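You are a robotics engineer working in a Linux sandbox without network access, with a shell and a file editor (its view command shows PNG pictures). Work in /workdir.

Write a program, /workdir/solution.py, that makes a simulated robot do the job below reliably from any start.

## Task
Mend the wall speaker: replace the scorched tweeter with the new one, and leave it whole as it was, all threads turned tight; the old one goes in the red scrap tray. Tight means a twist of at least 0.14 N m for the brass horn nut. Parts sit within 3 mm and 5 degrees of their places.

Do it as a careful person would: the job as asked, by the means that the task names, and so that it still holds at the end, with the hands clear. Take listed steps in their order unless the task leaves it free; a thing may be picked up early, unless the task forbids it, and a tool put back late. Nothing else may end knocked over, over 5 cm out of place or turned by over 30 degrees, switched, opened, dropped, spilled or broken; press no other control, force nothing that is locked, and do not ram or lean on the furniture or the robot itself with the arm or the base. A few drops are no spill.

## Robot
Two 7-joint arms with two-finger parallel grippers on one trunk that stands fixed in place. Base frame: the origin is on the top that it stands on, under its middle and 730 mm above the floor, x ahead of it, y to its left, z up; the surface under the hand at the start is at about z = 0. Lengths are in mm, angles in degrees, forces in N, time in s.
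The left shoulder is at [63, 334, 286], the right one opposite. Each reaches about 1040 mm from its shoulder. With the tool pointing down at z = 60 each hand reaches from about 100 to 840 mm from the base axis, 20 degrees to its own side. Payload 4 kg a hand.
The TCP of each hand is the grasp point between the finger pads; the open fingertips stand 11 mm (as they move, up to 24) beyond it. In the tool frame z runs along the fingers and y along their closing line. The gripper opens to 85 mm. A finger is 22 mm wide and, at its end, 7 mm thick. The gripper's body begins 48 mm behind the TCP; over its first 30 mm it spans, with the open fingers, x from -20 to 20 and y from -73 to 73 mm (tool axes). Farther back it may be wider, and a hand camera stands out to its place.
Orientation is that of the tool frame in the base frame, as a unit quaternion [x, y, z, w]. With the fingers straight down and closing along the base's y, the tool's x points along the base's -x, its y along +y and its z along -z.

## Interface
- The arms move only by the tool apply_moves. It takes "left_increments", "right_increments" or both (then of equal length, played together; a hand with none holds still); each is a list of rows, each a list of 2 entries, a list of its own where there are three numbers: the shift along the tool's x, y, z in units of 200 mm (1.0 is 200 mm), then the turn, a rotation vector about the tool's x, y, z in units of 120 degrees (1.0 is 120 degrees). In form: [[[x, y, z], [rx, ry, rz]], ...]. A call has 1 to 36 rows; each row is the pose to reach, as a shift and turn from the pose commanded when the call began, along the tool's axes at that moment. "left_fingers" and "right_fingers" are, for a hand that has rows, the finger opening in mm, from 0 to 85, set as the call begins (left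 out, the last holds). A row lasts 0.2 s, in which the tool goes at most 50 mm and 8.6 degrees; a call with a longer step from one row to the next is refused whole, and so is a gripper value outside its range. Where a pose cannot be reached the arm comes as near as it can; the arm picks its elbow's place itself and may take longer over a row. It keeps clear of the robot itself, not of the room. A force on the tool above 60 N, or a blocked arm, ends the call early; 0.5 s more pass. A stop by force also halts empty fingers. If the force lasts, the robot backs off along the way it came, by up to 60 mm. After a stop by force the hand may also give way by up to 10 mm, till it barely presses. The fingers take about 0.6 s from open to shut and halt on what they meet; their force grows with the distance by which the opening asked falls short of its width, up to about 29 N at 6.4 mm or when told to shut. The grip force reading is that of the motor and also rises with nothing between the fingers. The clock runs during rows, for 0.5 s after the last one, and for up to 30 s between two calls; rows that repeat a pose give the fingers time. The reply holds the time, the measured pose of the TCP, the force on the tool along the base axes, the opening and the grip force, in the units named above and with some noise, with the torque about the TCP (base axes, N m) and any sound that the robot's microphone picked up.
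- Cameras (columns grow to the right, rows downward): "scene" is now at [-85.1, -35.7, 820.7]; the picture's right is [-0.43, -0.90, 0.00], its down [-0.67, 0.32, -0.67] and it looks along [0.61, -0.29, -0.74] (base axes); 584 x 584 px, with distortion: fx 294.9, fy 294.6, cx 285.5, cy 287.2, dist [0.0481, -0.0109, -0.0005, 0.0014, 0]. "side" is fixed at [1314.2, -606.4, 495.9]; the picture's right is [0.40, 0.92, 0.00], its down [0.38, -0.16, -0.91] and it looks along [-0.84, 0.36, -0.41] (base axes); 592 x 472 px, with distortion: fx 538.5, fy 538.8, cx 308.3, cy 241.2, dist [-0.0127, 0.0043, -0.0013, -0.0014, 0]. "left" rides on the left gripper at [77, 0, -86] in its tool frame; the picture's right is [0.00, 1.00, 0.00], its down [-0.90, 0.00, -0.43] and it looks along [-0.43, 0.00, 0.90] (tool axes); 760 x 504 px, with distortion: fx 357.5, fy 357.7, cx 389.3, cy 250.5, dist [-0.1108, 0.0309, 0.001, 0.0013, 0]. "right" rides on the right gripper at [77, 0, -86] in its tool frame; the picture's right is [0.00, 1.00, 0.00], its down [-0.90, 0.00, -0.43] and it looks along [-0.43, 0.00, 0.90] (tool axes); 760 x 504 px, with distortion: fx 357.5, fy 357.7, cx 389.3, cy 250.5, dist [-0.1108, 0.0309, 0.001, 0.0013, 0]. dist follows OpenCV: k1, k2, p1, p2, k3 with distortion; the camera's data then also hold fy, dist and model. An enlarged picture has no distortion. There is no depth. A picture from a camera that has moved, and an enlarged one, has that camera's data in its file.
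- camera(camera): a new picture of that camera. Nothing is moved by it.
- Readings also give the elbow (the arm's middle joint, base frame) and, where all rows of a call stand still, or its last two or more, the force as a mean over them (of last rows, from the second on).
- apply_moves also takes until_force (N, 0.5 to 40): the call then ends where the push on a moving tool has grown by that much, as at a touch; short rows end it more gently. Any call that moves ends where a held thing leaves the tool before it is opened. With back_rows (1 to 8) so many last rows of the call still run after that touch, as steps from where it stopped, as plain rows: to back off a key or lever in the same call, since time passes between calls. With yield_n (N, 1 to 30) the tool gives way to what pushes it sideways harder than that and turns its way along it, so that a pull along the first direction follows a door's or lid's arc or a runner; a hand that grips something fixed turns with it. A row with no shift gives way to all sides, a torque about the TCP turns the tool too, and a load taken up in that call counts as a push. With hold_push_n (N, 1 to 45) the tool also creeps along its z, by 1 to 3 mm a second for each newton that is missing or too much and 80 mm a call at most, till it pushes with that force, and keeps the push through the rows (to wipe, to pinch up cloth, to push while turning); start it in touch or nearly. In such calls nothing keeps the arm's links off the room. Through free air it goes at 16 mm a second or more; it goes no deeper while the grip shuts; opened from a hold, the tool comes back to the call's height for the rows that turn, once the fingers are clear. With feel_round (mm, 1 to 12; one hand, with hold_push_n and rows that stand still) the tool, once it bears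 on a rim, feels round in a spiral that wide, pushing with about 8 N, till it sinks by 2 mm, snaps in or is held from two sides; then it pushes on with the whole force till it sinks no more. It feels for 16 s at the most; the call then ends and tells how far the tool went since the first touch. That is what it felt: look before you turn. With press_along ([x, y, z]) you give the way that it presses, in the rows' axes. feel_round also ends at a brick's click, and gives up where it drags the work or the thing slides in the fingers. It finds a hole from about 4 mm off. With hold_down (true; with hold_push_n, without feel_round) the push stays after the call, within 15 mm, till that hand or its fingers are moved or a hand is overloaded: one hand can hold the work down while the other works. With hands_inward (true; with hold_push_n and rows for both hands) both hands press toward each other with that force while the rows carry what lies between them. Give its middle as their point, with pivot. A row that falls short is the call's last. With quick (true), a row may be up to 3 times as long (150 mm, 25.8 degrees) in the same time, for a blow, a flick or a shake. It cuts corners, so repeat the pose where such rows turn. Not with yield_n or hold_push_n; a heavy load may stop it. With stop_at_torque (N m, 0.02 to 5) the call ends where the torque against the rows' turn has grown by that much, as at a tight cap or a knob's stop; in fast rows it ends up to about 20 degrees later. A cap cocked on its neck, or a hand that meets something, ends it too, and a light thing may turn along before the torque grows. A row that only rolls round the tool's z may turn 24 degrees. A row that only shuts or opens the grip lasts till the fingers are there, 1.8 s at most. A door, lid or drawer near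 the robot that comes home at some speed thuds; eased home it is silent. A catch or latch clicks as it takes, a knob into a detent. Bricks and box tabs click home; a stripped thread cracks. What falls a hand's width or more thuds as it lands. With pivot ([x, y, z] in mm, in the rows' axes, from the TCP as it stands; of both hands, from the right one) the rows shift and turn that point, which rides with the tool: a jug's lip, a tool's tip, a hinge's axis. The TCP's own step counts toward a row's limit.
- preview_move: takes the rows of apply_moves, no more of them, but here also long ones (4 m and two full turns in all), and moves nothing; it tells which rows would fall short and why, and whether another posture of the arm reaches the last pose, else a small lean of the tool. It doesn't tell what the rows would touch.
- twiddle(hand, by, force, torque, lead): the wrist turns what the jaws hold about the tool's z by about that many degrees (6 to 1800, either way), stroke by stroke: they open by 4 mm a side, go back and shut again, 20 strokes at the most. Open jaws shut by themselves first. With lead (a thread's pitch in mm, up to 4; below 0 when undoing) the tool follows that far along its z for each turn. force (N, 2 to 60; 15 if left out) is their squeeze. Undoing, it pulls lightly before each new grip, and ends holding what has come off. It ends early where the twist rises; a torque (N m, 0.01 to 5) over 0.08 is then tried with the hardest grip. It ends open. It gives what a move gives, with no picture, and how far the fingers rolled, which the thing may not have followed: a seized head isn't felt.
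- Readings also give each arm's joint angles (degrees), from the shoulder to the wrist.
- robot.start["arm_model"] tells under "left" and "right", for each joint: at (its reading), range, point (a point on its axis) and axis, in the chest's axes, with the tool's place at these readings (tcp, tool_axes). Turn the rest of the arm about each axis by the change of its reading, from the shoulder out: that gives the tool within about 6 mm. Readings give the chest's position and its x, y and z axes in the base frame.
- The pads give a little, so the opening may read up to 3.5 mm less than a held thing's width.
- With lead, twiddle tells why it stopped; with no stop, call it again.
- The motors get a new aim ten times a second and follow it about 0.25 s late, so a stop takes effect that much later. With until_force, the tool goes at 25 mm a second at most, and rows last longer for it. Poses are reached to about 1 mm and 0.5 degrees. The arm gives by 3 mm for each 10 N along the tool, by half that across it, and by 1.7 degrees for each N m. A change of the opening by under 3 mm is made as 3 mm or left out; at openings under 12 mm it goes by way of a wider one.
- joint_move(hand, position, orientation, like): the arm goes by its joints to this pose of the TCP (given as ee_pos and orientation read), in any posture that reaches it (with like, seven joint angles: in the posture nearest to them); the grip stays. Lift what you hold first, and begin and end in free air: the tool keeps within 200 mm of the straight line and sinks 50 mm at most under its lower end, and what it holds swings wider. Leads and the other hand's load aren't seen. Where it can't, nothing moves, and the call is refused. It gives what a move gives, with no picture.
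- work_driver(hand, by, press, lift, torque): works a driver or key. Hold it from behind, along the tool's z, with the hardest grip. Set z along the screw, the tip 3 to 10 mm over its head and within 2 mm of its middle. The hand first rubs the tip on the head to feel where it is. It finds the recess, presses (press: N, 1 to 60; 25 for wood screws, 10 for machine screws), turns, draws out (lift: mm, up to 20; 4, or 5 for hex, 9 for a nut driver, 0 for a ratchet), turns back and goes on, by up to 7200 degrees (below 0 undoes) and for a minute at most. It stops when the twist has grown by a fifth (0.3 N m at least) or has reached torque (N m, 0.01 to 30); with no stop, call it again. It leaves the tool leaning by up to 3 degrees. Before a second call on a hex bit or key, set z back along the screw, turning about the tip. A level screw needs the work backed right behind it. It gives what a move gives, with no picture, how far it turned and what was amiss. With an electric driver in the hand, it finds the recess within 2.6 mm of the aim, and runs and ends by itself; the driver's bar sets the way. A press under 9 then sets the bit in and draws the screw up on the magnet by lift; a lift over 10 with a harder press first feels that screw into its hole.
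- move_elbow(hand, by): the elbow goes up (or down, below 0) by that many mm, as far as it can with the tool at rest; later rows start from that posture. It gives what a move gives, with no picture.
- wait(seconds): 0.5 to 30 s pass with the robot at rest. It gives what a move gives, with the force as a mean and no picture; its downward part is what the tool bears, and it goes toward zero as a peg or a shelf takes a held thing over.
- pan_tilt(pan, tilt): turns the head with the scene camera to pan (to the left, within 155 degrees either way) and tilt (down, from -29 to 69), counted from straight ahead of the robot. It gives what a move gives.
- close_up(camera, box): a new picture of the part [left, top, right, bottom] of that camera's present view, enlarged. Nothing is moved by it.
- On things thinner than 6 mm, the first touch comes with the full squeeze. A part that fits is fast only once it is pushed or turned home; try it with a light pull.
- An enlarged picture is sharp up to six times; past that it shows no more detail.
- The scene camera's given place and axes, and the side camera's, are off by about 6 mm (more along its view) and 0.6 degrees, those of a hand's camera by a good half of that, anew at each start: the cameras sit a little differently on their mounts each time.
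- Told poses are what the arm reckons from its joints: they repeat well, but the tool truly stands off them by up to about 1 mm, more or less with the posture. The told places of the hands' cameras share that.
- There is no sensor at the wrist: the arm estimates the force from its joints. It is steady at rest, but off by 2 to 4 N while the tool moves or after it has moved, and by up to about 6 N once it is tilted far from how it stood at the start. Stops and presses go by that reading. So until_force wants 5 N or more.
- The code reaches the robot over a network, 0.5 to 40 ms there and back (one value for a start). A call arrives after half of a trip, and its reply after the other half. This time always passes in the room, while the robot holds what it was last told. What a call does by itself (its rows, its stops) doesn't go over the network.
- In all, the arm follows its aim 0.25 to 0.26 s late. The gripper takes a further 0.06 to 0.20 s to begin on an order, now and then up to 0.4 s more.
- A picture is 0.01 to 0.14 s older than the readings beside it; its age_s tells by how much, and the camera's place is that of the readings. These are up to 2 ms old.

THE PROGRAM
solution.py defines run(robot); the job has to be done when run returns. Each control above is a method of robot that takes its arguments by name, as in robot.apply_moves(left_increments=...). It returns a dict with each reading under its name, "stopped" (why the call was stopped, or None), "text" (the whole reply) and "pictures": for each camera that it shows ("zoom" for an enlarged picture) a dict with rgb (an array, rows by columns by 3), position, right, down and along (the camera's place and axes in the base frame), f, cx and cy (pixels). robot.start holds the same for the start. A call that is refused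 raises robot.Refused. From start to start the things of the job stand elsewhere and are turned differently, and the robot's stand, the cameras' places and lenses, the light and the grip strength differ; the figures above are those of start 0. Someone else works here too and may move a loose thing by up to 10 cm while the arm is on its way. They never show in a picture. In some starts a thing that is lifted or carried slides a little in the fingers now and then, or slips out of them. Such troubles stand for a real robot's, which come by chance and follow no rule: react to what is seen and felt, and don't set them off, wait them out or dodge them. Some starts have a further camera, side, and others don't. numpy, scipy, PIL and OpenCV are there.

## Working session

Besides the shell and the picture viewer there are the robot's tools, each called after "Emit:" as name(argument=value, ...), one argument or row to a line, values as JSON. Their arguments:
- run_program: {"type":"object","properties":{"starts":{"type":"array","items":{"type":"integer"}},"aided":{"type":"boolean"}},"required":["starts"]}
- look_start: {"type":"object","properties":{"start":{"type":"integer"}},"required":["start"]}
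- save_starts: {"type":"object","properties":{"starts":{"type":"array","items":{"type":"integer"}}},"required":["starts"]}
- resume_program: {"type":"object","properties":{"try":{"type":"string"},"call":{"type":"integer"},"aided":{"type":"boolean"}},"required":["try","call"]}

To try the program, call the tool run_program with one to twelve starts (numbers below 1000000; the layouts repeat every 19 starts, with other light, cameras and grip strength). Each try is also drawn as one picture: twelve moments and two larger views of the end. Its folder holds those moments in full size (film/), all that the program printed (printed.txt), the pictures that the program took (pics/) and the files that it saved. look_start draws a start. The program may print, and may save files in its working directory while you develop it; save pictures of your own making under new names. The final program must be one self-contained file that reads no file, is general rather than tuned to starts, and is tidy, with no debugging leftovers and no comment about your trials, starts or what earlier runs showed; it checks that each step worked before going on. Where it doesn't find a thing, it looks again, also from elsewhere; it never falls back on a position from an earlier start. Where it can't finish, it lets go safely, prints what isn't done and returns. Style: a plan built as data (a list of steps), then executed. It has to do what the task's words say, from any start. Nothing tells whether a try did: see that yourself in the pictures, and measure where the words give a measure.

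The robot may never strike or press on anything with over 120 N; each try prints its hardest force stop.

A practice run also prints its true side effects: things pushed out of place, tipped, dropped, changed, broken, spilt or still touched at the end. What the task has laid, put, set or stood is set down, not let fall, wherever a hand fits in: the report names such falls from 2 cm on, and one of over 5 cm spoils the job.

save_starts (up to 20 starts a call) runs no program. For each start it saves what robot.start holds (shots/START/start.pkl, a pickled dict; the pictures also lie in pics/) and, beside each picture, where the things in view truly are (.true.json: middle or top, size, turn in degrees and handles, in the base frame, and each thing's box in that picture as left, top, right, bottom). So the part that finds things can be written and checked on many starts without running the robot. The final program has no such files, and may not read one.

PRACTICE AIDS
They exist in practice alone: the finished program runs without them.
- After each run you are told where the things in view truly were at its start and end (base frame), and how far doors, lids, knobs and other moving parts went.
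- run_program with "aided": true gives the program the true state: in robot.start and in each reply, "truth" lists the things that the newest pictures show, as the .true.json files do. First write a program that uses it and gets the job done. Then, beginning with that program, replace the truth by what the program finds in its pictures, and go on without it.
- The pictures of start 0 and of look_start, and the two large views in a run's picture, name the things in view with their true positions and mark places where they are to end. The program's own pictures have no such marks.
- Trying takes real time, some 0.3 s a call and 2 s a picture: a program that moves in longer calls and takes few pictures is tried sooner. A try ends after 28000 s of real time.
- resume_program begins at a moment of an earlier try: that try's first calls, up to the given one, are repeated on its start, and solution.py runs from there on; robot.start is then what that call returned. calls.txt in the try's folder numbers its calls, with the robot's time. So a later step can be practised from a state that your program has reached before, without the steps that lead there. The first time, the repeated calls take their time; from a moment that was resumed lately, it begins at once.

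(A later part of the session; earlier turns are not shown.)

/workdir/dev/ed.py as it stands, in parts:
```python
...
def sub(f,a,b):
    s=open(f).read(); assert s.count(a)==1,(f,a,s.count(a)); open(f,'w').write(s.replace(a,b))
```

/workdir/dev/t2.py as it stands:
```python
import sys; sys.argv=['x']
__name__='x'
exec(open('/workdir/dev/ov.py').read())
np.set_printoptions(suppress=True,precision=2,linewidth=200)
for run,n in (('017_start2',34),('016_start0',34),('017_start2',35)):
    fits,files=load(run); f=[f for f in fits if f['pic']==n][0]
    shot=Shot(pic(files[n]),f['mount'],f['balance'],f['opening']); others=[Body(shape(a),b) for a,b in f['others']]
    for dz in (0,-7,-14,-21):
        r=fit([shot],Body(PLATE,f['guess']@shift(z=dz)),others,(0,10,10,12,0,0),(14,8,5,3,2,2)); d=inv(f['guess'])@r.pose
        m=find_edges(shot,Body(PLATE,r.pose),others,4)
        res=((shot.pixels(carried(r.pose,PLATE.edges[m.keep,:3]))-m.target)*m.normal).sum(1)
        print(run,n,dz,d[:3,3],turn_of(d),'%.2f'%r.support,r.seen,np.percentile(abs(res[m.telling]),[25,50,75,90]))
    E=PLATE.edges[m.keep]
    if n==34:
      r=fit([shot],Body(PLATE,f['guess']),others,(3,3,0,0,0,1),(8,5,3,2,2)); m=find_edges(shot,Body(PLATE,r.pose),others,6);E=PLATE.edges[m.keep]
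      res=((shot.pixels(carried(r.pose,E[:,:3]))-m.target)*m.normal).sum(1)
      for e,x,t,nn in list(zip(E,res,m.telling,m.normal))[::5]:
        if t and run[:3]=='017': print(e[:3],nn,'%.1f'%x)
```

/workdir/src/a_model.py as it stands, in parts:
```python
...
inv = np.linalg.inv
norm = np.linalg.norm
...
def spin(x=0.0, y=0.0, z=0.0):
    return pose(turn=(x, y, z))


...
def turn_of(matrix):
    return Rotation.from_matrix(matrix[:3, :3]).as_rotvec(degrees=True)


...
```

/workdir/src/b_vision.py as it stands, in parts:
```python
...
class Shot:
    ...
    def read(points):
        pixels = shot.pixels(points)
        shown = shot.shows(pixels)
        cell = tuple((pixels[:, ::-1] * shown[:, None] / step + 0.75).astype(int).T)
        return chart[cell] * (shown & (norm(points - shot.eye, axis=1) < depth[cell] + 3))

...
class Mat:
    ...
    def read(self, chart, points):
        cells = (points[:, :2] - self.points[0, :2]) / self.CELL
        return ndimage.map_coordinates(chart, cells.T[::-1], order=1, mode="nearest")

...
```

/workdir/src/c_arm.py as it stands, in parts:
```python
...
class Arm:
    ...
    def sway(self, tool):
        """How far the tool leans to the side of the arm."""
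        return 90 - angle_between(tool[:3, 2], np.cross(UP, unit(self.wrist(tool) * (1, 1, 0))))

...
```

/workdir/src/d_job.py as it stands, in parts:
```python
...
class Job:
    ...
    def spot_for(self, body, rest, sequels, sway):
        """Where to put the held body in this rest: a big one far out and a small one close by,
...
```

```bash
cd /workdir; sed -n 380,740p src/d_job.py
```

```text
    def unscrew(self, name):
        for _ in range(8):
            if "come off" in (self.arm.twiddle(-740, -THREAD_PITCH) or "") or self.pulls_off(name):
                return
        raise Trouble(f"the {name} does not come off")

    def pulls_off(self, name):
        """Undo a nut a little more and pull on it, if it has risen to the end of its thread."""
        arm = self.arm
        start = aimed(arm.pose[:3, 3], self.yaw)
        if start[2, 3] < self.seat(name)[2, 3] + NUT.grip + THREAD_LENGTH / 3:
            return False
        arm.go(start, rest=2)
        arm.fingers(0)
        arm.go(shift(z=0.5) @ start @ spin(z=-50))
        if not arm.feel_to(shift(z=7) @ arm.aim, 8):
            return True
        arm.fingers(NUT.width + 10)
        arm.go(start, rest=2)
        return False

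    def free_spot(self, name):
        """A pose on the mat for the held part, as near to upright as the grip allows; if it will
        not stand yet, one from which it is well turned further."""
        body = self.parts[name]
        for rest in body.shape.rests:
            tool = rest @ inv(self.grip)
            if not handy(tool) or lowest_tip(tool, self.pinch.width) < -4:
                continue
            sequels = [next((place @ grasp.hold, grasp.opening)
                            for _, place, grasp in self.ways_to_grasp(Body(body.shape, rest), yaw)
                            if fits_round(body.shape, grasp))
                       for yaw in heading(tool[:3, 0]) + np.array([45, 225])]
            for wanted, sway in ((sequels, 20), (sequels, 90), ([], 90)):
                spot = self.spot_for(body, rest, wanted, sway)
                if spot is not None:
                    return spot
        raise Trouble(f"there is no room for the {name}")

    def spot_for(self, body, rest, sequels, sway):
        """Where to put the held body in this rest: a big one far out and a small one close by,
        well inside the mat, with room for the hand now and when it comes again, and out of the
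        hand's way to the other parts."""
        shape, upright = body.shape, rest is body.shape.rests[0]
        column, now = shape.column(rest), rest @ inv(self.grip)
        hands = [Body(hand_shape(round(other.shape.width + 14)), self.plain_grasp(other))
                 for other in self.bodies(body, self.speaker, self.tray)]

        def rooms(base):
            space = carried(base, column)
            yield self.mat.inside(space).min()
            yield self.gaps(space, body).min()
            yield min(hand.distance(carried(base @ rest, shape.points)).min() for hand in hands)
            if upright and sequels:
                yield self.room_for_hand(self.plain_grasp(Body(shape, base)), round(shape.width + 14), body)
            yield self.room_for_hand(base @ now, round(self.pinch.width + 14), body)
            if sequels and not upright:
                yield max(self.room_for_hand(base @ tool, opening, body) for tool, opening in sequels)

        usual = upright and shape.period and self.pinch is shape.pinches[0] and self.lean() < 20
        turns = (0,) if usual else sorted(range(-180, 180, 30), key=abs)
        places = level_grid(self.speaker.pose[:3, 3], 400, 7 if upright else 20, MAT_LEVEL).reshape(-1, 3)
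        places = places[norm((places - self.arm.shoulder)[:, :2], axis=1) < self.arm.reach]
        places = places[self.mat.inside(places) > (40 if upright else 60)]
        places = places[self.gaps(places, body) > min(shape.width / 2 + 10, 29)]
        places = places[np.argsort(norm(places - body.pose[:3, 3], axis=1))]
        places, enough = (places[::-1], 8) if shape.radius > 50 else (places, 14)
        best, most = None, 2
        for place in places:
            for turn in turns:
                base, room, passed = pose(place, (0, 0, self.yaw + 90 + turn)), enough, 0
                if abs(self.arm.sway(base @ now)) > sway:
                    continue
                for passed, gap in enumerate(rooms(base)):
                    room = min(room, gap)
                    if room <= most:
                        break
                else:
                    best, most = base @ rest, room
                if most == enough:
                    return best
                if upright and not shape.period and passed < 4:
                    break
        return best

    def let_go(self):
        """Open the fingers if they press on something, and draw the hand back."""
        arm = self.arm
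        self.bodies()
        self.held, arm.load = None, 0
        if arm.read("gripper_force") > 3:
            arm.fingers(arm.opening + 14)
        arm.go(arm.aim @ shift(z=-30), stride=8)
        arm.go(arm.aim @ shift(z=-45), rest=2)

    def put(self, spot):
        """Set the held part down at a pose, and look how it has come to lie."""
        arm, name = self.arm, self.held
        body = self.parts[name]
        self.travel(shift(z=SLACK + 12) @ spot @ inv(self.grip))
        if self.check_grip():
            arm.go(shift(z=SLACK + 5) @ spot @ inv(self.grip), stride=10)
        if not arm.feel_to(shift(z=-15) @ spot @ inv(self.grip)):
            raise Trouble(f"the {name} meets nothing to rest on")
        self.let_go()
        body.pose = spot
        if not body.upright or self.see_again(body, arm.look()) > 15:
            body.lose()
            self.search(name)

    def insert(self, name, depth_left):
        """Lower the held part into its seat, till it is at most this far above it."""
        arm, entry = self.arm, PARTS[name].entry

        def tool(height, offset):
            return self.seat(name) @ shift(*offset, height) @ inv(self.grip)

        def gap():
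            return (arm.pose @ self.grip - self.seat(name))[2, 3]

        self.travel(tool(entry + SLACK + 12, (0, 0)))
        for offset in OFFSETS:
            self.see_speaker(arm.look())
            if not self.check_grip() or self.lean() > 12:
                raise Trouble(f"the {name} has turned in the fingers")
            arm.centre(tool(entry + 5, offset))
            arm.feel_to(tool(-4, offset))
            if gap() > depth_left + 3:
                self.check_grip()
            if gap() < depth_left + 3:
                return
            arm.go(shift(z=entry + 8 - gap()) @ arm.aim, stride=5, rest=2)
        raise Trouble(f"the {name} does not go in")

    def lean(self):
        """How far the held part is from upright when the tool is."""
        return angle_between(self.grip[:3, 2], -UP)

    def check_seated(self, name):
        """Look whether a part sits in its seat; if in doubt, look from both sides."""
        body = self.parts[name]
        self.fitted.add(name)
        shot = self.arm.look()
        self.see_speaker(shot)
        found = fit([shot], body, self.bodies(body), (3, 0.3, 10, 10, 10, 5), axes=body.pose)
        if not sure(found, body.shape) or not body.is_at(found.pose, 2.5, 5):
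            self.forget(name)
            self.search(name)
            if name not in self.fitted:
                raise Trouble(f"the {name} does not sit right")

    def forget(self, name):
        self.fitted.discard(name)
        self.parts[name].lose()

    # The steps

    def clear_the_way(self):
        """Raise the working hand, gently at first, and put the idle one off to its own side."""
        arm, idle = self.arm, self.idle_arm
        arm.move(shift(z=45) @ arm.aim, stride=4, yield_n=3)
        arm.move(shift(z=max(0, 410 - arm.pose[2, 3])) @ arm.pose)
        aside = idle.shoulder * (1, 0.7, 1) + (370, 0, 80)
        idle.move(frame(aside, idle.aim[:3, :3]), until_force=15)

    def survey(self):
        """Find the speaker, learn from it how the camera sits, and chart what stands about."""
        arm = self.arm
        for body in self.bodies():
            body.lose()
        outward = pose(self.middle, (0, 0, arm.bearing(self.middle)))
        for x, y in ((100, 0), (220, 0), (100, 170), (100, -170), (-80, 0)):
            first = self.look_down_on(carried(outward, (x, y, 0)), 380)
            found = self.find_speaker(first)
            if found:
                break
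        else:
            raise Trouble("the speaker is not to be seen")
        self.move_speaker(shift(z=MAT_LEVEL - found.pose[2, 3]) @ found.pose)
        corners = carried(found.pose, [(x, y, 60) for x in (-183, -55, 47) for y in (-72, 72)])
        pixels = first.pixels(corners)
        columns, rows = pixels[first.shows(pixels)].round().astype(int).T
        white = np.median(first.rgb[rows, columns], axis=0)
        arm.balance = arm.balance * white.mean() / white

        shots = []
        for x, back, turn in ((-20, 280, 0), (20, 200, 65), (-50, 200, -90), (0, 200, -180), (-20, 200, 0)):
            sense = math.copysign(1, wrapped(self.yaw - arm.bearing(found.pose[:3, 3])))
            self.travel(aimed(carried(self.speaker.pose, (x, 0, 0)), self.yaw + sense * turn, 0, back))
            shots.append(arm.look())
        found = fit(shots, self.speaker, self.bodies(self.speaker), ON_MAT, (20, 14, 8, 5, 3, 2, 2),
                    mount_freedom=(10, 10, 10, 2, 2, 2))
        if found.support < 0.85:
            raise Trouble("the views of the speaker do not agree")
        arm.mount = first.mount = found.mount
        self.move_speaker(found.pose)

        for body, name in ((self.tray, "scrap tray"), (self.parts["new tweeter"], "new tweeter")):
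            if not self.find_standing(body, [*shots, first]):
                self.look_about_for(body, name)
        self.mat = Mat([*shots, first], found.pose[:3, 3], self.bodies())

    def bring_near(self, name):
        """Stand a part where the upright hand can take it, unless it is there already."""
        if self.parts[name].pose is None or angle_between(-self.best_grasp(name).hold[:3, 2], UP) > 1:
            self.lay_aside(name)

    def lay_aside(self, name):
        """Stand a part on a free spot; one that has fallen over takes several moves."""
        for _ in range(6):
            self.take(name)
            self.put(self.free_spot(name))
            if self.parts[name].upright:
                return
        raise Trouble(f"the {name} does not come to stand")

    def take_upright(self, name):
        self.take(name)
        off_centre = abs((self.grip @ self.pinch.frame)[0, 3])
        if self.lean() > 8 or off_centre > 4 or self.pinch is not self.parts[name].shape.pinches[0]:
            self.lay_aside(name)
            self.take(name)

    def in_tray(self, name):
        body = self.parts[name]
        if body.pose is None or self.tray.pose is None:
            return False
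        local = carried(inv(self.tray.pose), body.points)
        return (abs(local[:, :2]) < TRAY.half[:2]).all() and local[:, 2].min() < TRAY_FLOOR + 4

    def scrap(self, name):
        def spot():
            return pose(carried(self.tray.pose, (0, 0, TRAY_FLOOR)), (0, 0, self.yaw + 90))

        try:
            self.take_upright(name)
        except Trouble:
            if self.held or not self.in_tray(name):
                raise
            return
        for _ in range(4):
            if self.tray.pose is None:
                self.look_about_for(self.tray, "scrap tray")
            self.travel(shift(z=130) @ spot() @ inv(self.grip))
            if self.see_again(self.tray, self.arm.look()) < 4:
                self.put(spot())
                break
        if self.held or not self.in_tray(name):
            raise Trouble(f"the {name} is not in the scrap tray")

    def fit_part(self, name):
        self.take_upright(name)
        self.insert(name, 0)
        if name != "guard":
            self.arm.press(7)
        elif not any("snap" in self.arm.press(depth) for depth in (13, 17, 21, 25)):
            raise Trouble("the guard does not snap home")
        self.let_go()
        self.check_seated(name)

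    def screw_on(self, name):
        arm = self.arm
        self.take_upright(name)
        self.insert(name, THREAD_LENGTH)
        self.held, arm.load = None, 0
        self.fitted.add(name)
        for _ in range(8):
            stopped = arm.twiddle(720, THREAD_PITCH, torque=TWIST) or ""
            if "torque asked for" in stopped and abs(arm.reply["fingers rolled"]) < 30:
                break
            height = max(arm.pose[2, 3] - self.seat(name)[2, 3] - 1.5, NUT.grip)
            arm.go(aimed(carried(self.seat(name), (0, 0, height)), heading(arm.pose[:3, 0])), rest=2)
        else:
            raise Trouble(f"the {name} does not get tight")
        arm.go(arm.aim @ shift(z=-30), stride=8)
        self.travel(aimed(self.seat(name)[:3, 3], self.yaw, 0, NUT.grip + 45))
        self.check_seated(name)

    def withdraw(self):
        self.travel(aimed(self.speaker.pose[:3, 3], self.yaw, 0, 280), 85)

    # When a step has gone wrong

    def still_holds(self):
        self.arm.load = 0
        self.arm.call("wait", seconds=1)
        self.bodies()
        return self.held and self.arm.opening > 4

    def recover(self, name=None):
        """Empty the hand, so that a step can begin again, and take nothing about its part for
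        granted."""
        if self.still_holds() and not self.over_seat(self.held, 4):
            self.arm.load = self.arm.opening
            self.put(self.free_spot(self.held))
        elif name:
            self.let_go()
            self.forget(name)
            self.see_speaker(self.look_down_on(self.speaker.pose[:3, 3], 280))

    def give_up(self):
        """Set down what the hand holds, right where it is, and take the hand away."""
        if self.still_holds():
            self.arm.feel_to(shift(z=-self.arm.aim[2, 3]) @ self.arm.aim)
        self.let_go()
        self.arm.move(shift(z=max(0, 280 - self.arm.aim[2, 3])) @ self.arm.aim)


PLAN = [
    (Job.clear_the_way,),
    (Job.survey,),
    (Job.bring_near, "new tweeter"),
    (Job.lay_aside, "guard"),
    (Job.lay_aside, "first nut"),
    (Job.lay_aside, "second nut"),
    (Job.lay_aside, "horn plate"),
    (Job.lay_aside, "spacer ring"),
    (Job.scrap, "old tweeter"),
    (Job.fit_part, "new tweeter"),
    (Job.fit_part, "spacer ring"),
    (Job.fit_part, "horn plate"),
    (Job.screw_on, "first nut"),
    (Job.screw_on, "second nut"),
    (Job.fit_part, "guard"),
    (Job.withdraw,),
]
ATTEMPTS = 5


def describe(step):
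    return " ".join([step[0].__name__.replace("_", " "), *step[1:]])


def carry_out(job, step, robot):
    """Try a step till it has worked; tells whether it has."""
    action, *names = step
    for attempt in range(ATTEMPTS):
        try:
            if attempt:
                job.recover(*names)
            action(job, *names)
            return True
        except (Trouble, robot.Refused) as trouble:
            print(f"{describe(step)}: {trouble}")
    return False


def run(robot):
    middle = find_mat(robot)
    if middle is None:
        print("Not done: the work mat is not to be seen")
        return
    job = Job(robot, middle)
    for index, step in enumerate(PLAN):
        if not carry_out(job, step, robot):
            print("Not done:", "; ".join(map(describe, PLAN[index:])))
            with suppress(Trouble, robot.Refused):
                job.give_up()
            return
    print("The speaker is mended.")
```

```bash
cd /workdir; cat dev/debug.py; cat dev/build.sh; cat dev/tp.py; cat /tmp/t2.py; cat dev/lg.sh; cat dev/ed.py; ls runs
```

```text
# ======== development wrapper
import time, pickle, traceback
np.set_printoptions(suppress=True,precision=2,linewidth=200)
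_log=open('log.txt','w'); _st={'pic':0,'call':0,'job':None,'fits':[]}
def _w(*a): print(*a,file=_log,flush=True)
def _S(T):
    j=_st['job']; B=j.speaker.pose if j and j.speaker.pose is not None else np.eye(4)
    B=B.copy(); B[2,3]=0; P=inv(B)@T
    return '[%.1f %.1f %.1f y%.1f t%.1f %.1f]'%(*P[:3,3],heading(P[:3,0]),*np.degrees(np.arcsin(P[2,:2].clip(-1,1))))
_call=Arm.call
def _callw(self,control,goal=None,**k):
    try: return _call(self,control,goal,**k)
    finally:
        _st['call']+=1; r=self.reply
        if control=='twiddle' and not _st.get('tw'): _st['tw']=1; _w(list(r))
        ex={a:b for a,b in k.items() if 'incr' not in a and a not in('hand','position','orientation','like')}
        extra=' '.join(l for l in r['text'].split('\n') if not l.startswith(('left','right','chest','head','time','stopped','picture')))
        _w(f"  c{_st['call']} t{r['time']:.0f}",control[:5],self.hand[0],_S(self.pose),'o%.1f'%self.read('opening'),'F',self.read('contact_force'),'q3 %d q5 %d q7 %d'%tuple(self.read('joint angles')[2::2]),ex or '',('STOP '+r['stopped'][:90]) if r['stopped'] else '',extra)
Arm.call=_callw
_look=Arm.look
def _lookw(self,at=None):
    s=_look(self,at); _st['pic']+=1; _st['call']+=1; s.n=_st['pic']; _w(f"  c{_st['call']} PIC {s.n} zoom {s.zoom:.1f}"); return s
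Arm.look=_lookw
_fit=fit
def _name(shape):
    return next((n for n,p in PARTS.items() if p.shape is shape),'speaker' if shape is SPEAKER else 'tray' if shape is TRAY else '?')
def fit(shots,body,others,freedom,*a,**k):
    f=_fit(shots,body,others,freedom,*a,**k); d=inv(body.pose)@f.pose
    _w('      fit',_name(body.shape),'p%d'%getattr(shots[0],'n',0),_S(f.pose),'d',d[:3,3],turn_of(d),'sup %.2f'%f.support,f.seen,'free',''.join('1' if x else '0' for x in freedom))
    _st['fits'].append(dict(pic=getattr(shots[0],'n',0),name=_name(body.shape),guess=body.pose,pose=f.pose,freedom=freedom,axes=k.get('axes',a[1] if len(a)>1 else np.eye(4)),mount=shots[0].mount,balance=_st['job'].arm.balance,opening=_st['job'].arm.read('opening'),others=[(_name(o.shape),o.pose) for o in others if _name(o.shape)!='?'],support=f.support))
    return f
def _wrap(n):
    f=getattr(Job,n)
    def g(self,*a,**k):
        _st['job']=self; _w('>',n,*[x for x in a if isinstance(x,str)])
        t0=time.process_time()
        if n=='search': _save(self,_st['i'],'srch')
        try: r=f(self,*a,**k)
        except Exception as e: _w('! ',n,repr(e)); raise
        if n in('check_grip','close_on'): _w('     grip',self.grip[:3,3],'lean %.1f'%self.lean(),'seen',self.grip_as_seen[:3,3])
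        if n=='best_grasp': _w('      pinch',[p is r.pinch for p in self.parts[a[0]].shape.pinches].index(True),_S(self.parts[a[0]].pose@r.hold),r.opening,'cpu %.1f'%(time.process_time()-t0))
        if n=='search': b=self.parts[a[0]]; _w('      found',_S(frame(b.middle,b.pose[:3,:3])),'tilt %.0f low %.1f'%(angle_between(b.pose[:3,2],UP),b.points[:,2].min()),'cpu %.1f'%(time.process_time()-t0))
        if n=='free_spot': _w('     ',_S(r),'tool',_S(r@inv(self.grip)),'cpu %.1f'%(time.process_time()-t0))
        if n=='survey': _w('     mount',(self.arm.mount-NOMINAL_MOUNT)[:3,3],'balance',self.arm.balance,'speaker',self.speaker.pose[:3,3],'bias',self.arm.bias)
        return r
    g.__name__=n; setattr(Job,n,g); return f,g
_m=dict(_wrap(n) for n in ('clear_the_way','survey','bring_near','lay_aside','scrap','fit_part','screw_on','withdraw','recover','approach','close_on','check_grip','best_grasp','free_spot','put','insert','let_go','check_seated','search'))
def _save(job,i,tag='state'):
    d=dict(last={n:b.last for n,b in job.parts.items()},pinch=[p is job.pinch for p in job.parts[job.held].shape.pinches].index(True) if job.held else 0,i=i,call=_st['call'],pic=_st['pic'],speaker=job.speaker.pose,tray=job.tray.pose,parts={n:b.pose for n,b in job.parts.items()},mat=None if job.mat is None else {**job.mat.__dict__,'clutter':[(b.shape.solids[0].half,b.pose) for b in job.mat.clutter]},
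      rest={k:v for k,v in job.__dict__.items() if k not in('arm','idle_arm','pinch','speaker','tray','parts','mat')},
      arm={k:v for k,v in job.arm.__dict__.items() if k not in('robot','whole_view','reply')},view=job.arm.whole_view and {k:v for k,v in job.arm.whole_view.__dict__.items() if k!='hand'},reply={k:v for k,v in job.arm.reply.items() if k!='pictures'})
    pickle.dump(d,open(tag+'_%02d_c%d.pkl'%(i,_st['call']),'wb'))
def _restore(self,robot,middle):
    d=pickle.load(open(RESUME,'rb')); self.__dict__.update(d['rest']); _st.update(call=d['call'],pic=d['pic'],job=self)
    self.arm=Arm.__new__(Arm); self.arm.__dict__.update(d['arm']); self.arm.robot=robot; self.arm.senses=np.ones(7); self.arm.reach=self.arm.links[:2].sum()-22; self.arm.reply=d['reply']
    self.pinch=None; self.arm.whole_view=Shot.__new__(Shot); self.arm.whole_view.__dict__.update(d['view'])
    self.speaker,self.tray=Body(SPEAKER,d['speaker']),Body(TRAY,d['tray']); self.parts={n:Body(PARTS[n].shape,p) for n,p in d['parts'].items()}
    for n,p in d.get('last',{}).items(): self.parts[n].last=p
    if self.held: sh=self.parts[self.held].shape; self.pinch=sh.pinches[d.get('pinch',0)]
    self.mat=Mat.__new__(Mat); self.mat.middle=d['speaker'][:3,3]; self.mat.__dict__.update(d['mat']); self.mat.clutter=[Body(Shape([block(VAGUE,h[0],h[1],(-1,0),NO_EDGES)]),p) for h,p in self.mat.clutter]
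    for b in self.mat.clutter:
        h=b.shape.half; away=heading((b.pose-self.speaker.pose)[:3,3])-90; yaw=away+wrapped(heading(b.pose[:3,0])+90*(h[1]>h[0])-away,180)
        b.shape=Shape([block(VAGUE,h[:2].max(),h[:2].min(),(-1,0),NO_EDGES)]); b.pose=pose(b.pose[:3,3],(0,0,yaw))
_rec=Job.recover
def _recw(job,*a):
    if job.mat: _save(job,_st['i'],'rec')
    return _rec(job,*a)
Job.recover=_recw
def _step(i,f):
    def g(job,*a):
        _st['i']=i
        if _st.pop('rec',0): _rec(job,*a)
        if i>1: _save(job,i)
        _w('=== step',i,'call',_st['call']); return f(job,*a)
    g.__name__=f.__name__; return g
PLAN[:]=[(_step(i,_m.get(s[0],s[0])),*s[1:]) for i,s in enumerate(PLAN)]
_follow=Arm.follow
def _followw(self,path,**k):
    j=_st['job']
    if DROP and j and j.held and self.load and 'until_force' not in k and len(path)>3 and len(path)!=9 and _st.get('drops',0)<MAXDROP and _st['i'] in DROPSTEPS and _st.get('dropped')!=_st['i']:
        if 'rng' not in _st: _st['rng']=np.random.default_rng(int(self.robot.start['pictures']['scene']['rgb'].sum())+SEED)
        if _st['rng'].random()<DROP*min(len(path),16):
            n=int(_st['rng'].integers(1,len(path)-1)); _follow(self,path[:n],**k); self.load=0; _st['drops']=_st.get('drops',0)+1; _st['dropped']=_st['i']
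            _w('## PRACTICE DROP',j.held,_S(self.pose@j.grip)); print('practice drop',j.held,_S(self.pose@j.grip))
            _follow(self,path[n:n+2],right_fingers=self.opening+8.); self.fingers(0)
            raise Trouble('practice drop')
    return _follow(self,path,**k)
Arm.follow=_followw
DROP=0; MAXDROP=3; SEED=0; DROPSTEPS=range(20)
RESUME=None
STEPS=None
#OPTIONS
if RESUME:
    find_mat=lambda robot:0; _st['rec']='/rec_' in RESUME
    Job.__init__=_restore; PLAN[:]=PLAN[pickle.load(open(RESUME,'rb'))['i']:]
if STEPS: PLAN[:]=PLAN[:STEPS]
_run=run
def run(robot):
    t=time.time()
    try: _run(robot)
    except BaseException: print(traceback.format_exc()[-1500:])
    pickle.dump(_st['fits'],open('fits.pkl','wb')); print('real s',int(time.time()-t))
cd /workdir; cat src/a_model.py src/b_vision.py src/c_arm.py src/d_job.py > solution.py
if [ "$1" != final ]; then python - "$1" <<'X' >> solution.py
import sys
print(open('/workdir/dev/debug.py').read().replace('#OPTIONS',sys.argv[1]))
X
fi
python -m py_compile solution.py
# offline planner test
import sys,glob,types
src=open('/workdir/solution.py').read().replace("open('log.txt','w')","sys.stdout")
exec(src)
def mk(run,state):
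    global RESUME
    RESUME=glob.glob(f'/workdir/runs/{run}/{state}*.pkl')[0]; j=Job.__new__(Job); _restore(j,None,None); return j
def sim(j,name,P):
    j.held=None; j.fitted.discard(name); b=j.parts[name]; B=j.speaker.pose.copy(); B[2,3]=0; b.pose=B@P
    print('###',name,_S(b.pose))
    for k in range(4):
        try:
            g=j.best_grasp(name); T=b.pose@g.hold
            j.arm.reply=dict(j.arm.reply); j.arm.reply['right_ee_pos']=T[:3,3]-j.arm.bias; j.arm.reply['right_orientation']=Rotation.from_matrix(T[:3,:3]).as_quat()
            j.held,j.pinch,j.grip=name,g.pinch,inv(g.hold); s=j.free_spot(name); j.held=None; b.pose=s
        except Trouble as e: j.held=None; return
        if b.upright: break
def lying(shape,x,y,yaw,roll,level=10):
    R=spin(z=yaw)@(spin(y=roll) if shape.period else spin(x=roll)); m=carried(R,shape.middle)
    return shift(x-m[0],y-m[1],level-carried(R,shape.points)[:,2].min())@R
exec(open('/workdir/dev/tp.py').read())
TW=PARTS['new tweeter'].shape
j=mk('031_start107','state_12_c361')
sim(j,'first nut',lying(NUT,-48.5,-96.5,98.4,90))
j=mk('031_start103','state_02_c39')
for a in ((-382,-160,0,0),(-318,2,0,0),(-375,6,0,0),(-118,-145,0,0),(-52,-144,0,0),(-265,-60,30,66),(-265,-60,120,66),(-265,-60,-60,66),(-330,-60,30,66)): sim(j,'new tweeter',lying(TW,*a))
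#!/bin/sh
# lg.sh run [fits]
f=/workdir/runs/$1/log.txt
if [ -n "$2" ]; then cat $f; else grep -v '      fit' $f; fi | sed -e 's/stopped in row/row/; s/(right hand): the force on the tool changed.*/touch/; s/apply r //; s/right_fingers/fing/; s/until_force/uf/' | cut -c1-170
M,V,A,J=('/workdir/src/'+f for f in('a_model.py','b_vision.py','c_arm.py','d_job.py'))
def sub(f,a,b):
    s=open(f).read(); assert s.count(a)==1,(f,a,s.count(a)); open(f,'w').write(s.replace(a,b))
002_start0
003_start0
004_start0
005_start0
006_start0
007_start0
008_start0
009_start0
010_start0
011_start0
012_start0
013_start0
013_start11
013_start14
013_start2
013_start29
013_start8
014_start0
015_start0
016_start0
017_start0
017_start2
018_start0
019_start1
019_start10
019_start11
019_start12
019_start13
019_start3
019_start4
019_start5
019_start6
019_start7
019_start8
019_start9
020_start0
020_start10
020_start3
020_start5
020_start6
020_start9
021_start5
022_start5
023_start3
024_start3
025_start3
026_start3
027_start1
027_start11
027_start14
027_start15
027_start16
027_start17
027_start18
027_start2
027_start4
027_start7
027_start8
027_start9
028_start0
028_start1
029_start1
030_start9
031_start100
031_start101
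031_start102
031_start103
031_start104
031_start105
031_start106
031_start107
031_start109
031_start110
031_start111
```

```bash
cd /workdir; cat > /tmp/e.py <<'X'
exec(open('dev/ed.py').read())
sub(J,"""            for wanted, sway in ((sequels, 20), (sequels, 90), ([], 90)):
                spot = self.spot_for(body, rest, wanted, sway)
""","""            for wanted, gently in ((sequels, True), (sequels, False), ([], False)):
                spot = self.spot_for(body, rest, wanted, gently)
""")
sub(J,"def spot_for(self, body, rest, sequels, sway):","def spot_for(self, body, rest, sequels, gently):")
sub(J,"""        hand's way to the other parts.\"\"\"
""","""        hand's way to the other parts. `gently` rules out wide turns and leaning to the side.\"\"\"
""")
sub(J,"""        turns = (0,) if usual else sorted(range(-180, 180, 30), key=abs)
""","""        turns = [turn for turn in ((0,) if usual else sorted(range(-180, 180, 30), key=abs))
                 if not gently or norm(turn_of(inv(self.arm.pose) @ spin(z=self.yaw + 90 + turn) @ now)) < 95]
""")
sub(J,"""                if abs(self.arm.sway(base @ now)) > sway:
""","""                if gently and abs(self.arm.sway(base @ now)) > 20:
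""")
X
python /tmp/e.py && sh dev/build.sh && time python /tmp/t2.py
```

```text
### first nut [-60.1 -98.2 20.4 y98.4 t0.0 90.0]
> best_grasp first nut
      pinch 1 [-47.1 -107.3 37.9 y-81.6 t-5.0 -0.0] 47 cpu 8.0
> free_spot first nut
      [75.7 -117.6 20.4 y150.0 t0.0 -90.0] tool [78.3 -132.4 38.6 y150.0 t55.0 0.0] cpu 2.5
> best_grasp first nut
      pinch 0 [65.8 -134.8 36.4 y-120.0 t-10.0 -0.0] 46 cpu 0.2
> free_spot first nut
      [78.2 -103.6 20.4 y30.0 t0.0 90.0] tool [88.1 -120.7 36.4 y-60.0 t-10.0 -0.0] cpu 0.3
> best_grasp first nut
      pinch 0 [90.8 -125.3 37.1 y-60.0 t-30.0 0.0] 46 cpu 0.1
> free_spot first nut
      [73.5 -114.3 10.0 y-120.0 t0.0 0.0] tool [87.9 -122.7 35.1 y150.0 t60.0 0.0] cpu 0.6
### new tweeter [-382.0 -160.0 10.0 y0.0 t0.0 0.0]
> best_grasp new tweeter
      pinch 0 [-374.6 -152.6 38.1 y-135.0 t60.0 0.0] 76 cpu 0.2
> free_spot new tweeter
      [55.3 -143.2 10.0 y-120.0 t0.0 0.0] tool [64.4 -148.5 38.1 y150.0 t60.0 0.0] cpu 3.0
### new tweeter [-318.0 2.0 10.0 y0.0 t0.0 0.0]
> best_grasp new tweeter
      pinch 0 [-313.5 4.6 43.3 y-150.0 t25.0 0.0] 76 cpu 0.1
> free_spot new tweeter
      [104.6 -123.2 10.0 y-60.0 t0.0 0.0] tool [109.2 -120.5 43.3 y-150.0 t25.0 0.0] cpu 2.2
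### new tweeter [-375.0 6.0 10.0 y0.0 t0.0 0.0]
> best_grasp new tweeter
      pinch 0 [-369.0 9.5 41.9 y-150.0 t35.0 0.0] 76 cpu 0.1
> free_spot new tweeter
      [99.7 -118.2 10.0 y-60.0 t0.0 0.0] tool [105.7 -114.8 41.9 y-150.0 t35.0 0.0] cpu 1.5
### new tweeter [-118.0 -145.0 10.0 y0.0 t0.0 0.0]
> best_grasp new tweeter
      pinch 0 [-117.3 -142.6 46.4 y-105.0 t10.0 0.0] 76 cpu 0.1
> free_spot new tweeter
      [80.0 -138.1 10.0 y-90.0 t0.0 0.0] tool [82.5 -138.1 46.4 y-180.0 t10.0 0.0] cpu 1.7
### new tweeter [-52.0 -144.0 10.0 y0.0 t0.0 0.0]
> best_grasp new tweeter
      pinch 0 [-52.3 -142.7 47.2 y-75.0 t5.0 0.0] 76 cpu 0.2
> free_spot new tweeter
      [65.2 -143.2 10.0 y-0.0 t0.0 0.0] tool [65.2 -141.8 47.2 y-90.0 t5.0 0.0] cpu 1.1
### new tweeter [-273.7 -45.0 27.7 y30.0 t0.0 66.0]
> best_grasp new tweeter
!  best_grasp Trouble('the hand cannot get at the new tweeter')
### new tweeter [-280.0 -68.7 27.7 y120.0 t0.0 66.0]
> best_grasp new tweeter
      pinch 0 [-258.0 -53.9 46.8 y-164.1 t29.3 -13.7] 76 cpu 0.1
> free_spot new tweeter
      [218.1 -58.2 10.0 y-60.0 t0.0 0.0] tool [212.1 -61.6 41.9 y-150.0 t-35.0 0.0] cpu 4.0
### new tweeter [-250.0 -51.3 27.7 y-60.0 t0.0 66.0]
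> best_grasp new tweeter
      pinch 0 [-263.1 -58.9 47.8 y-150.0 t24.0 -0.0] 76 cpu 0.1
> free_spot new tweeter
      [76.0 -96.2 35.8 y30.0 t0.0 90.0] tool [87.0 -115.3 47.9 y-60.0 t-0.0 -0.0] cpu 0.1
> best_grasp new tweeter
      pinch 0 [90.0 -120.5 46.3 y-60.0 t-30.0 0.0] 76 cpu 0.0
> free_spot new tweeter
      [89.8 -118.3 10.0 y-90.0 t0.0 0.0] tool [100.3 -118.3 38.1 y-180.0 t60.0 0.0] cpu 0.5
### new tweeter [-338.7 -45.0 27.7 y30.0 t0.0 66.0]
> best_grasp new tweeter
!  best_grasp Trouble('the hand cannot get at the new tweeter')
real	0m27.814s
user	0m27.906s
sys	0m0.056s
```

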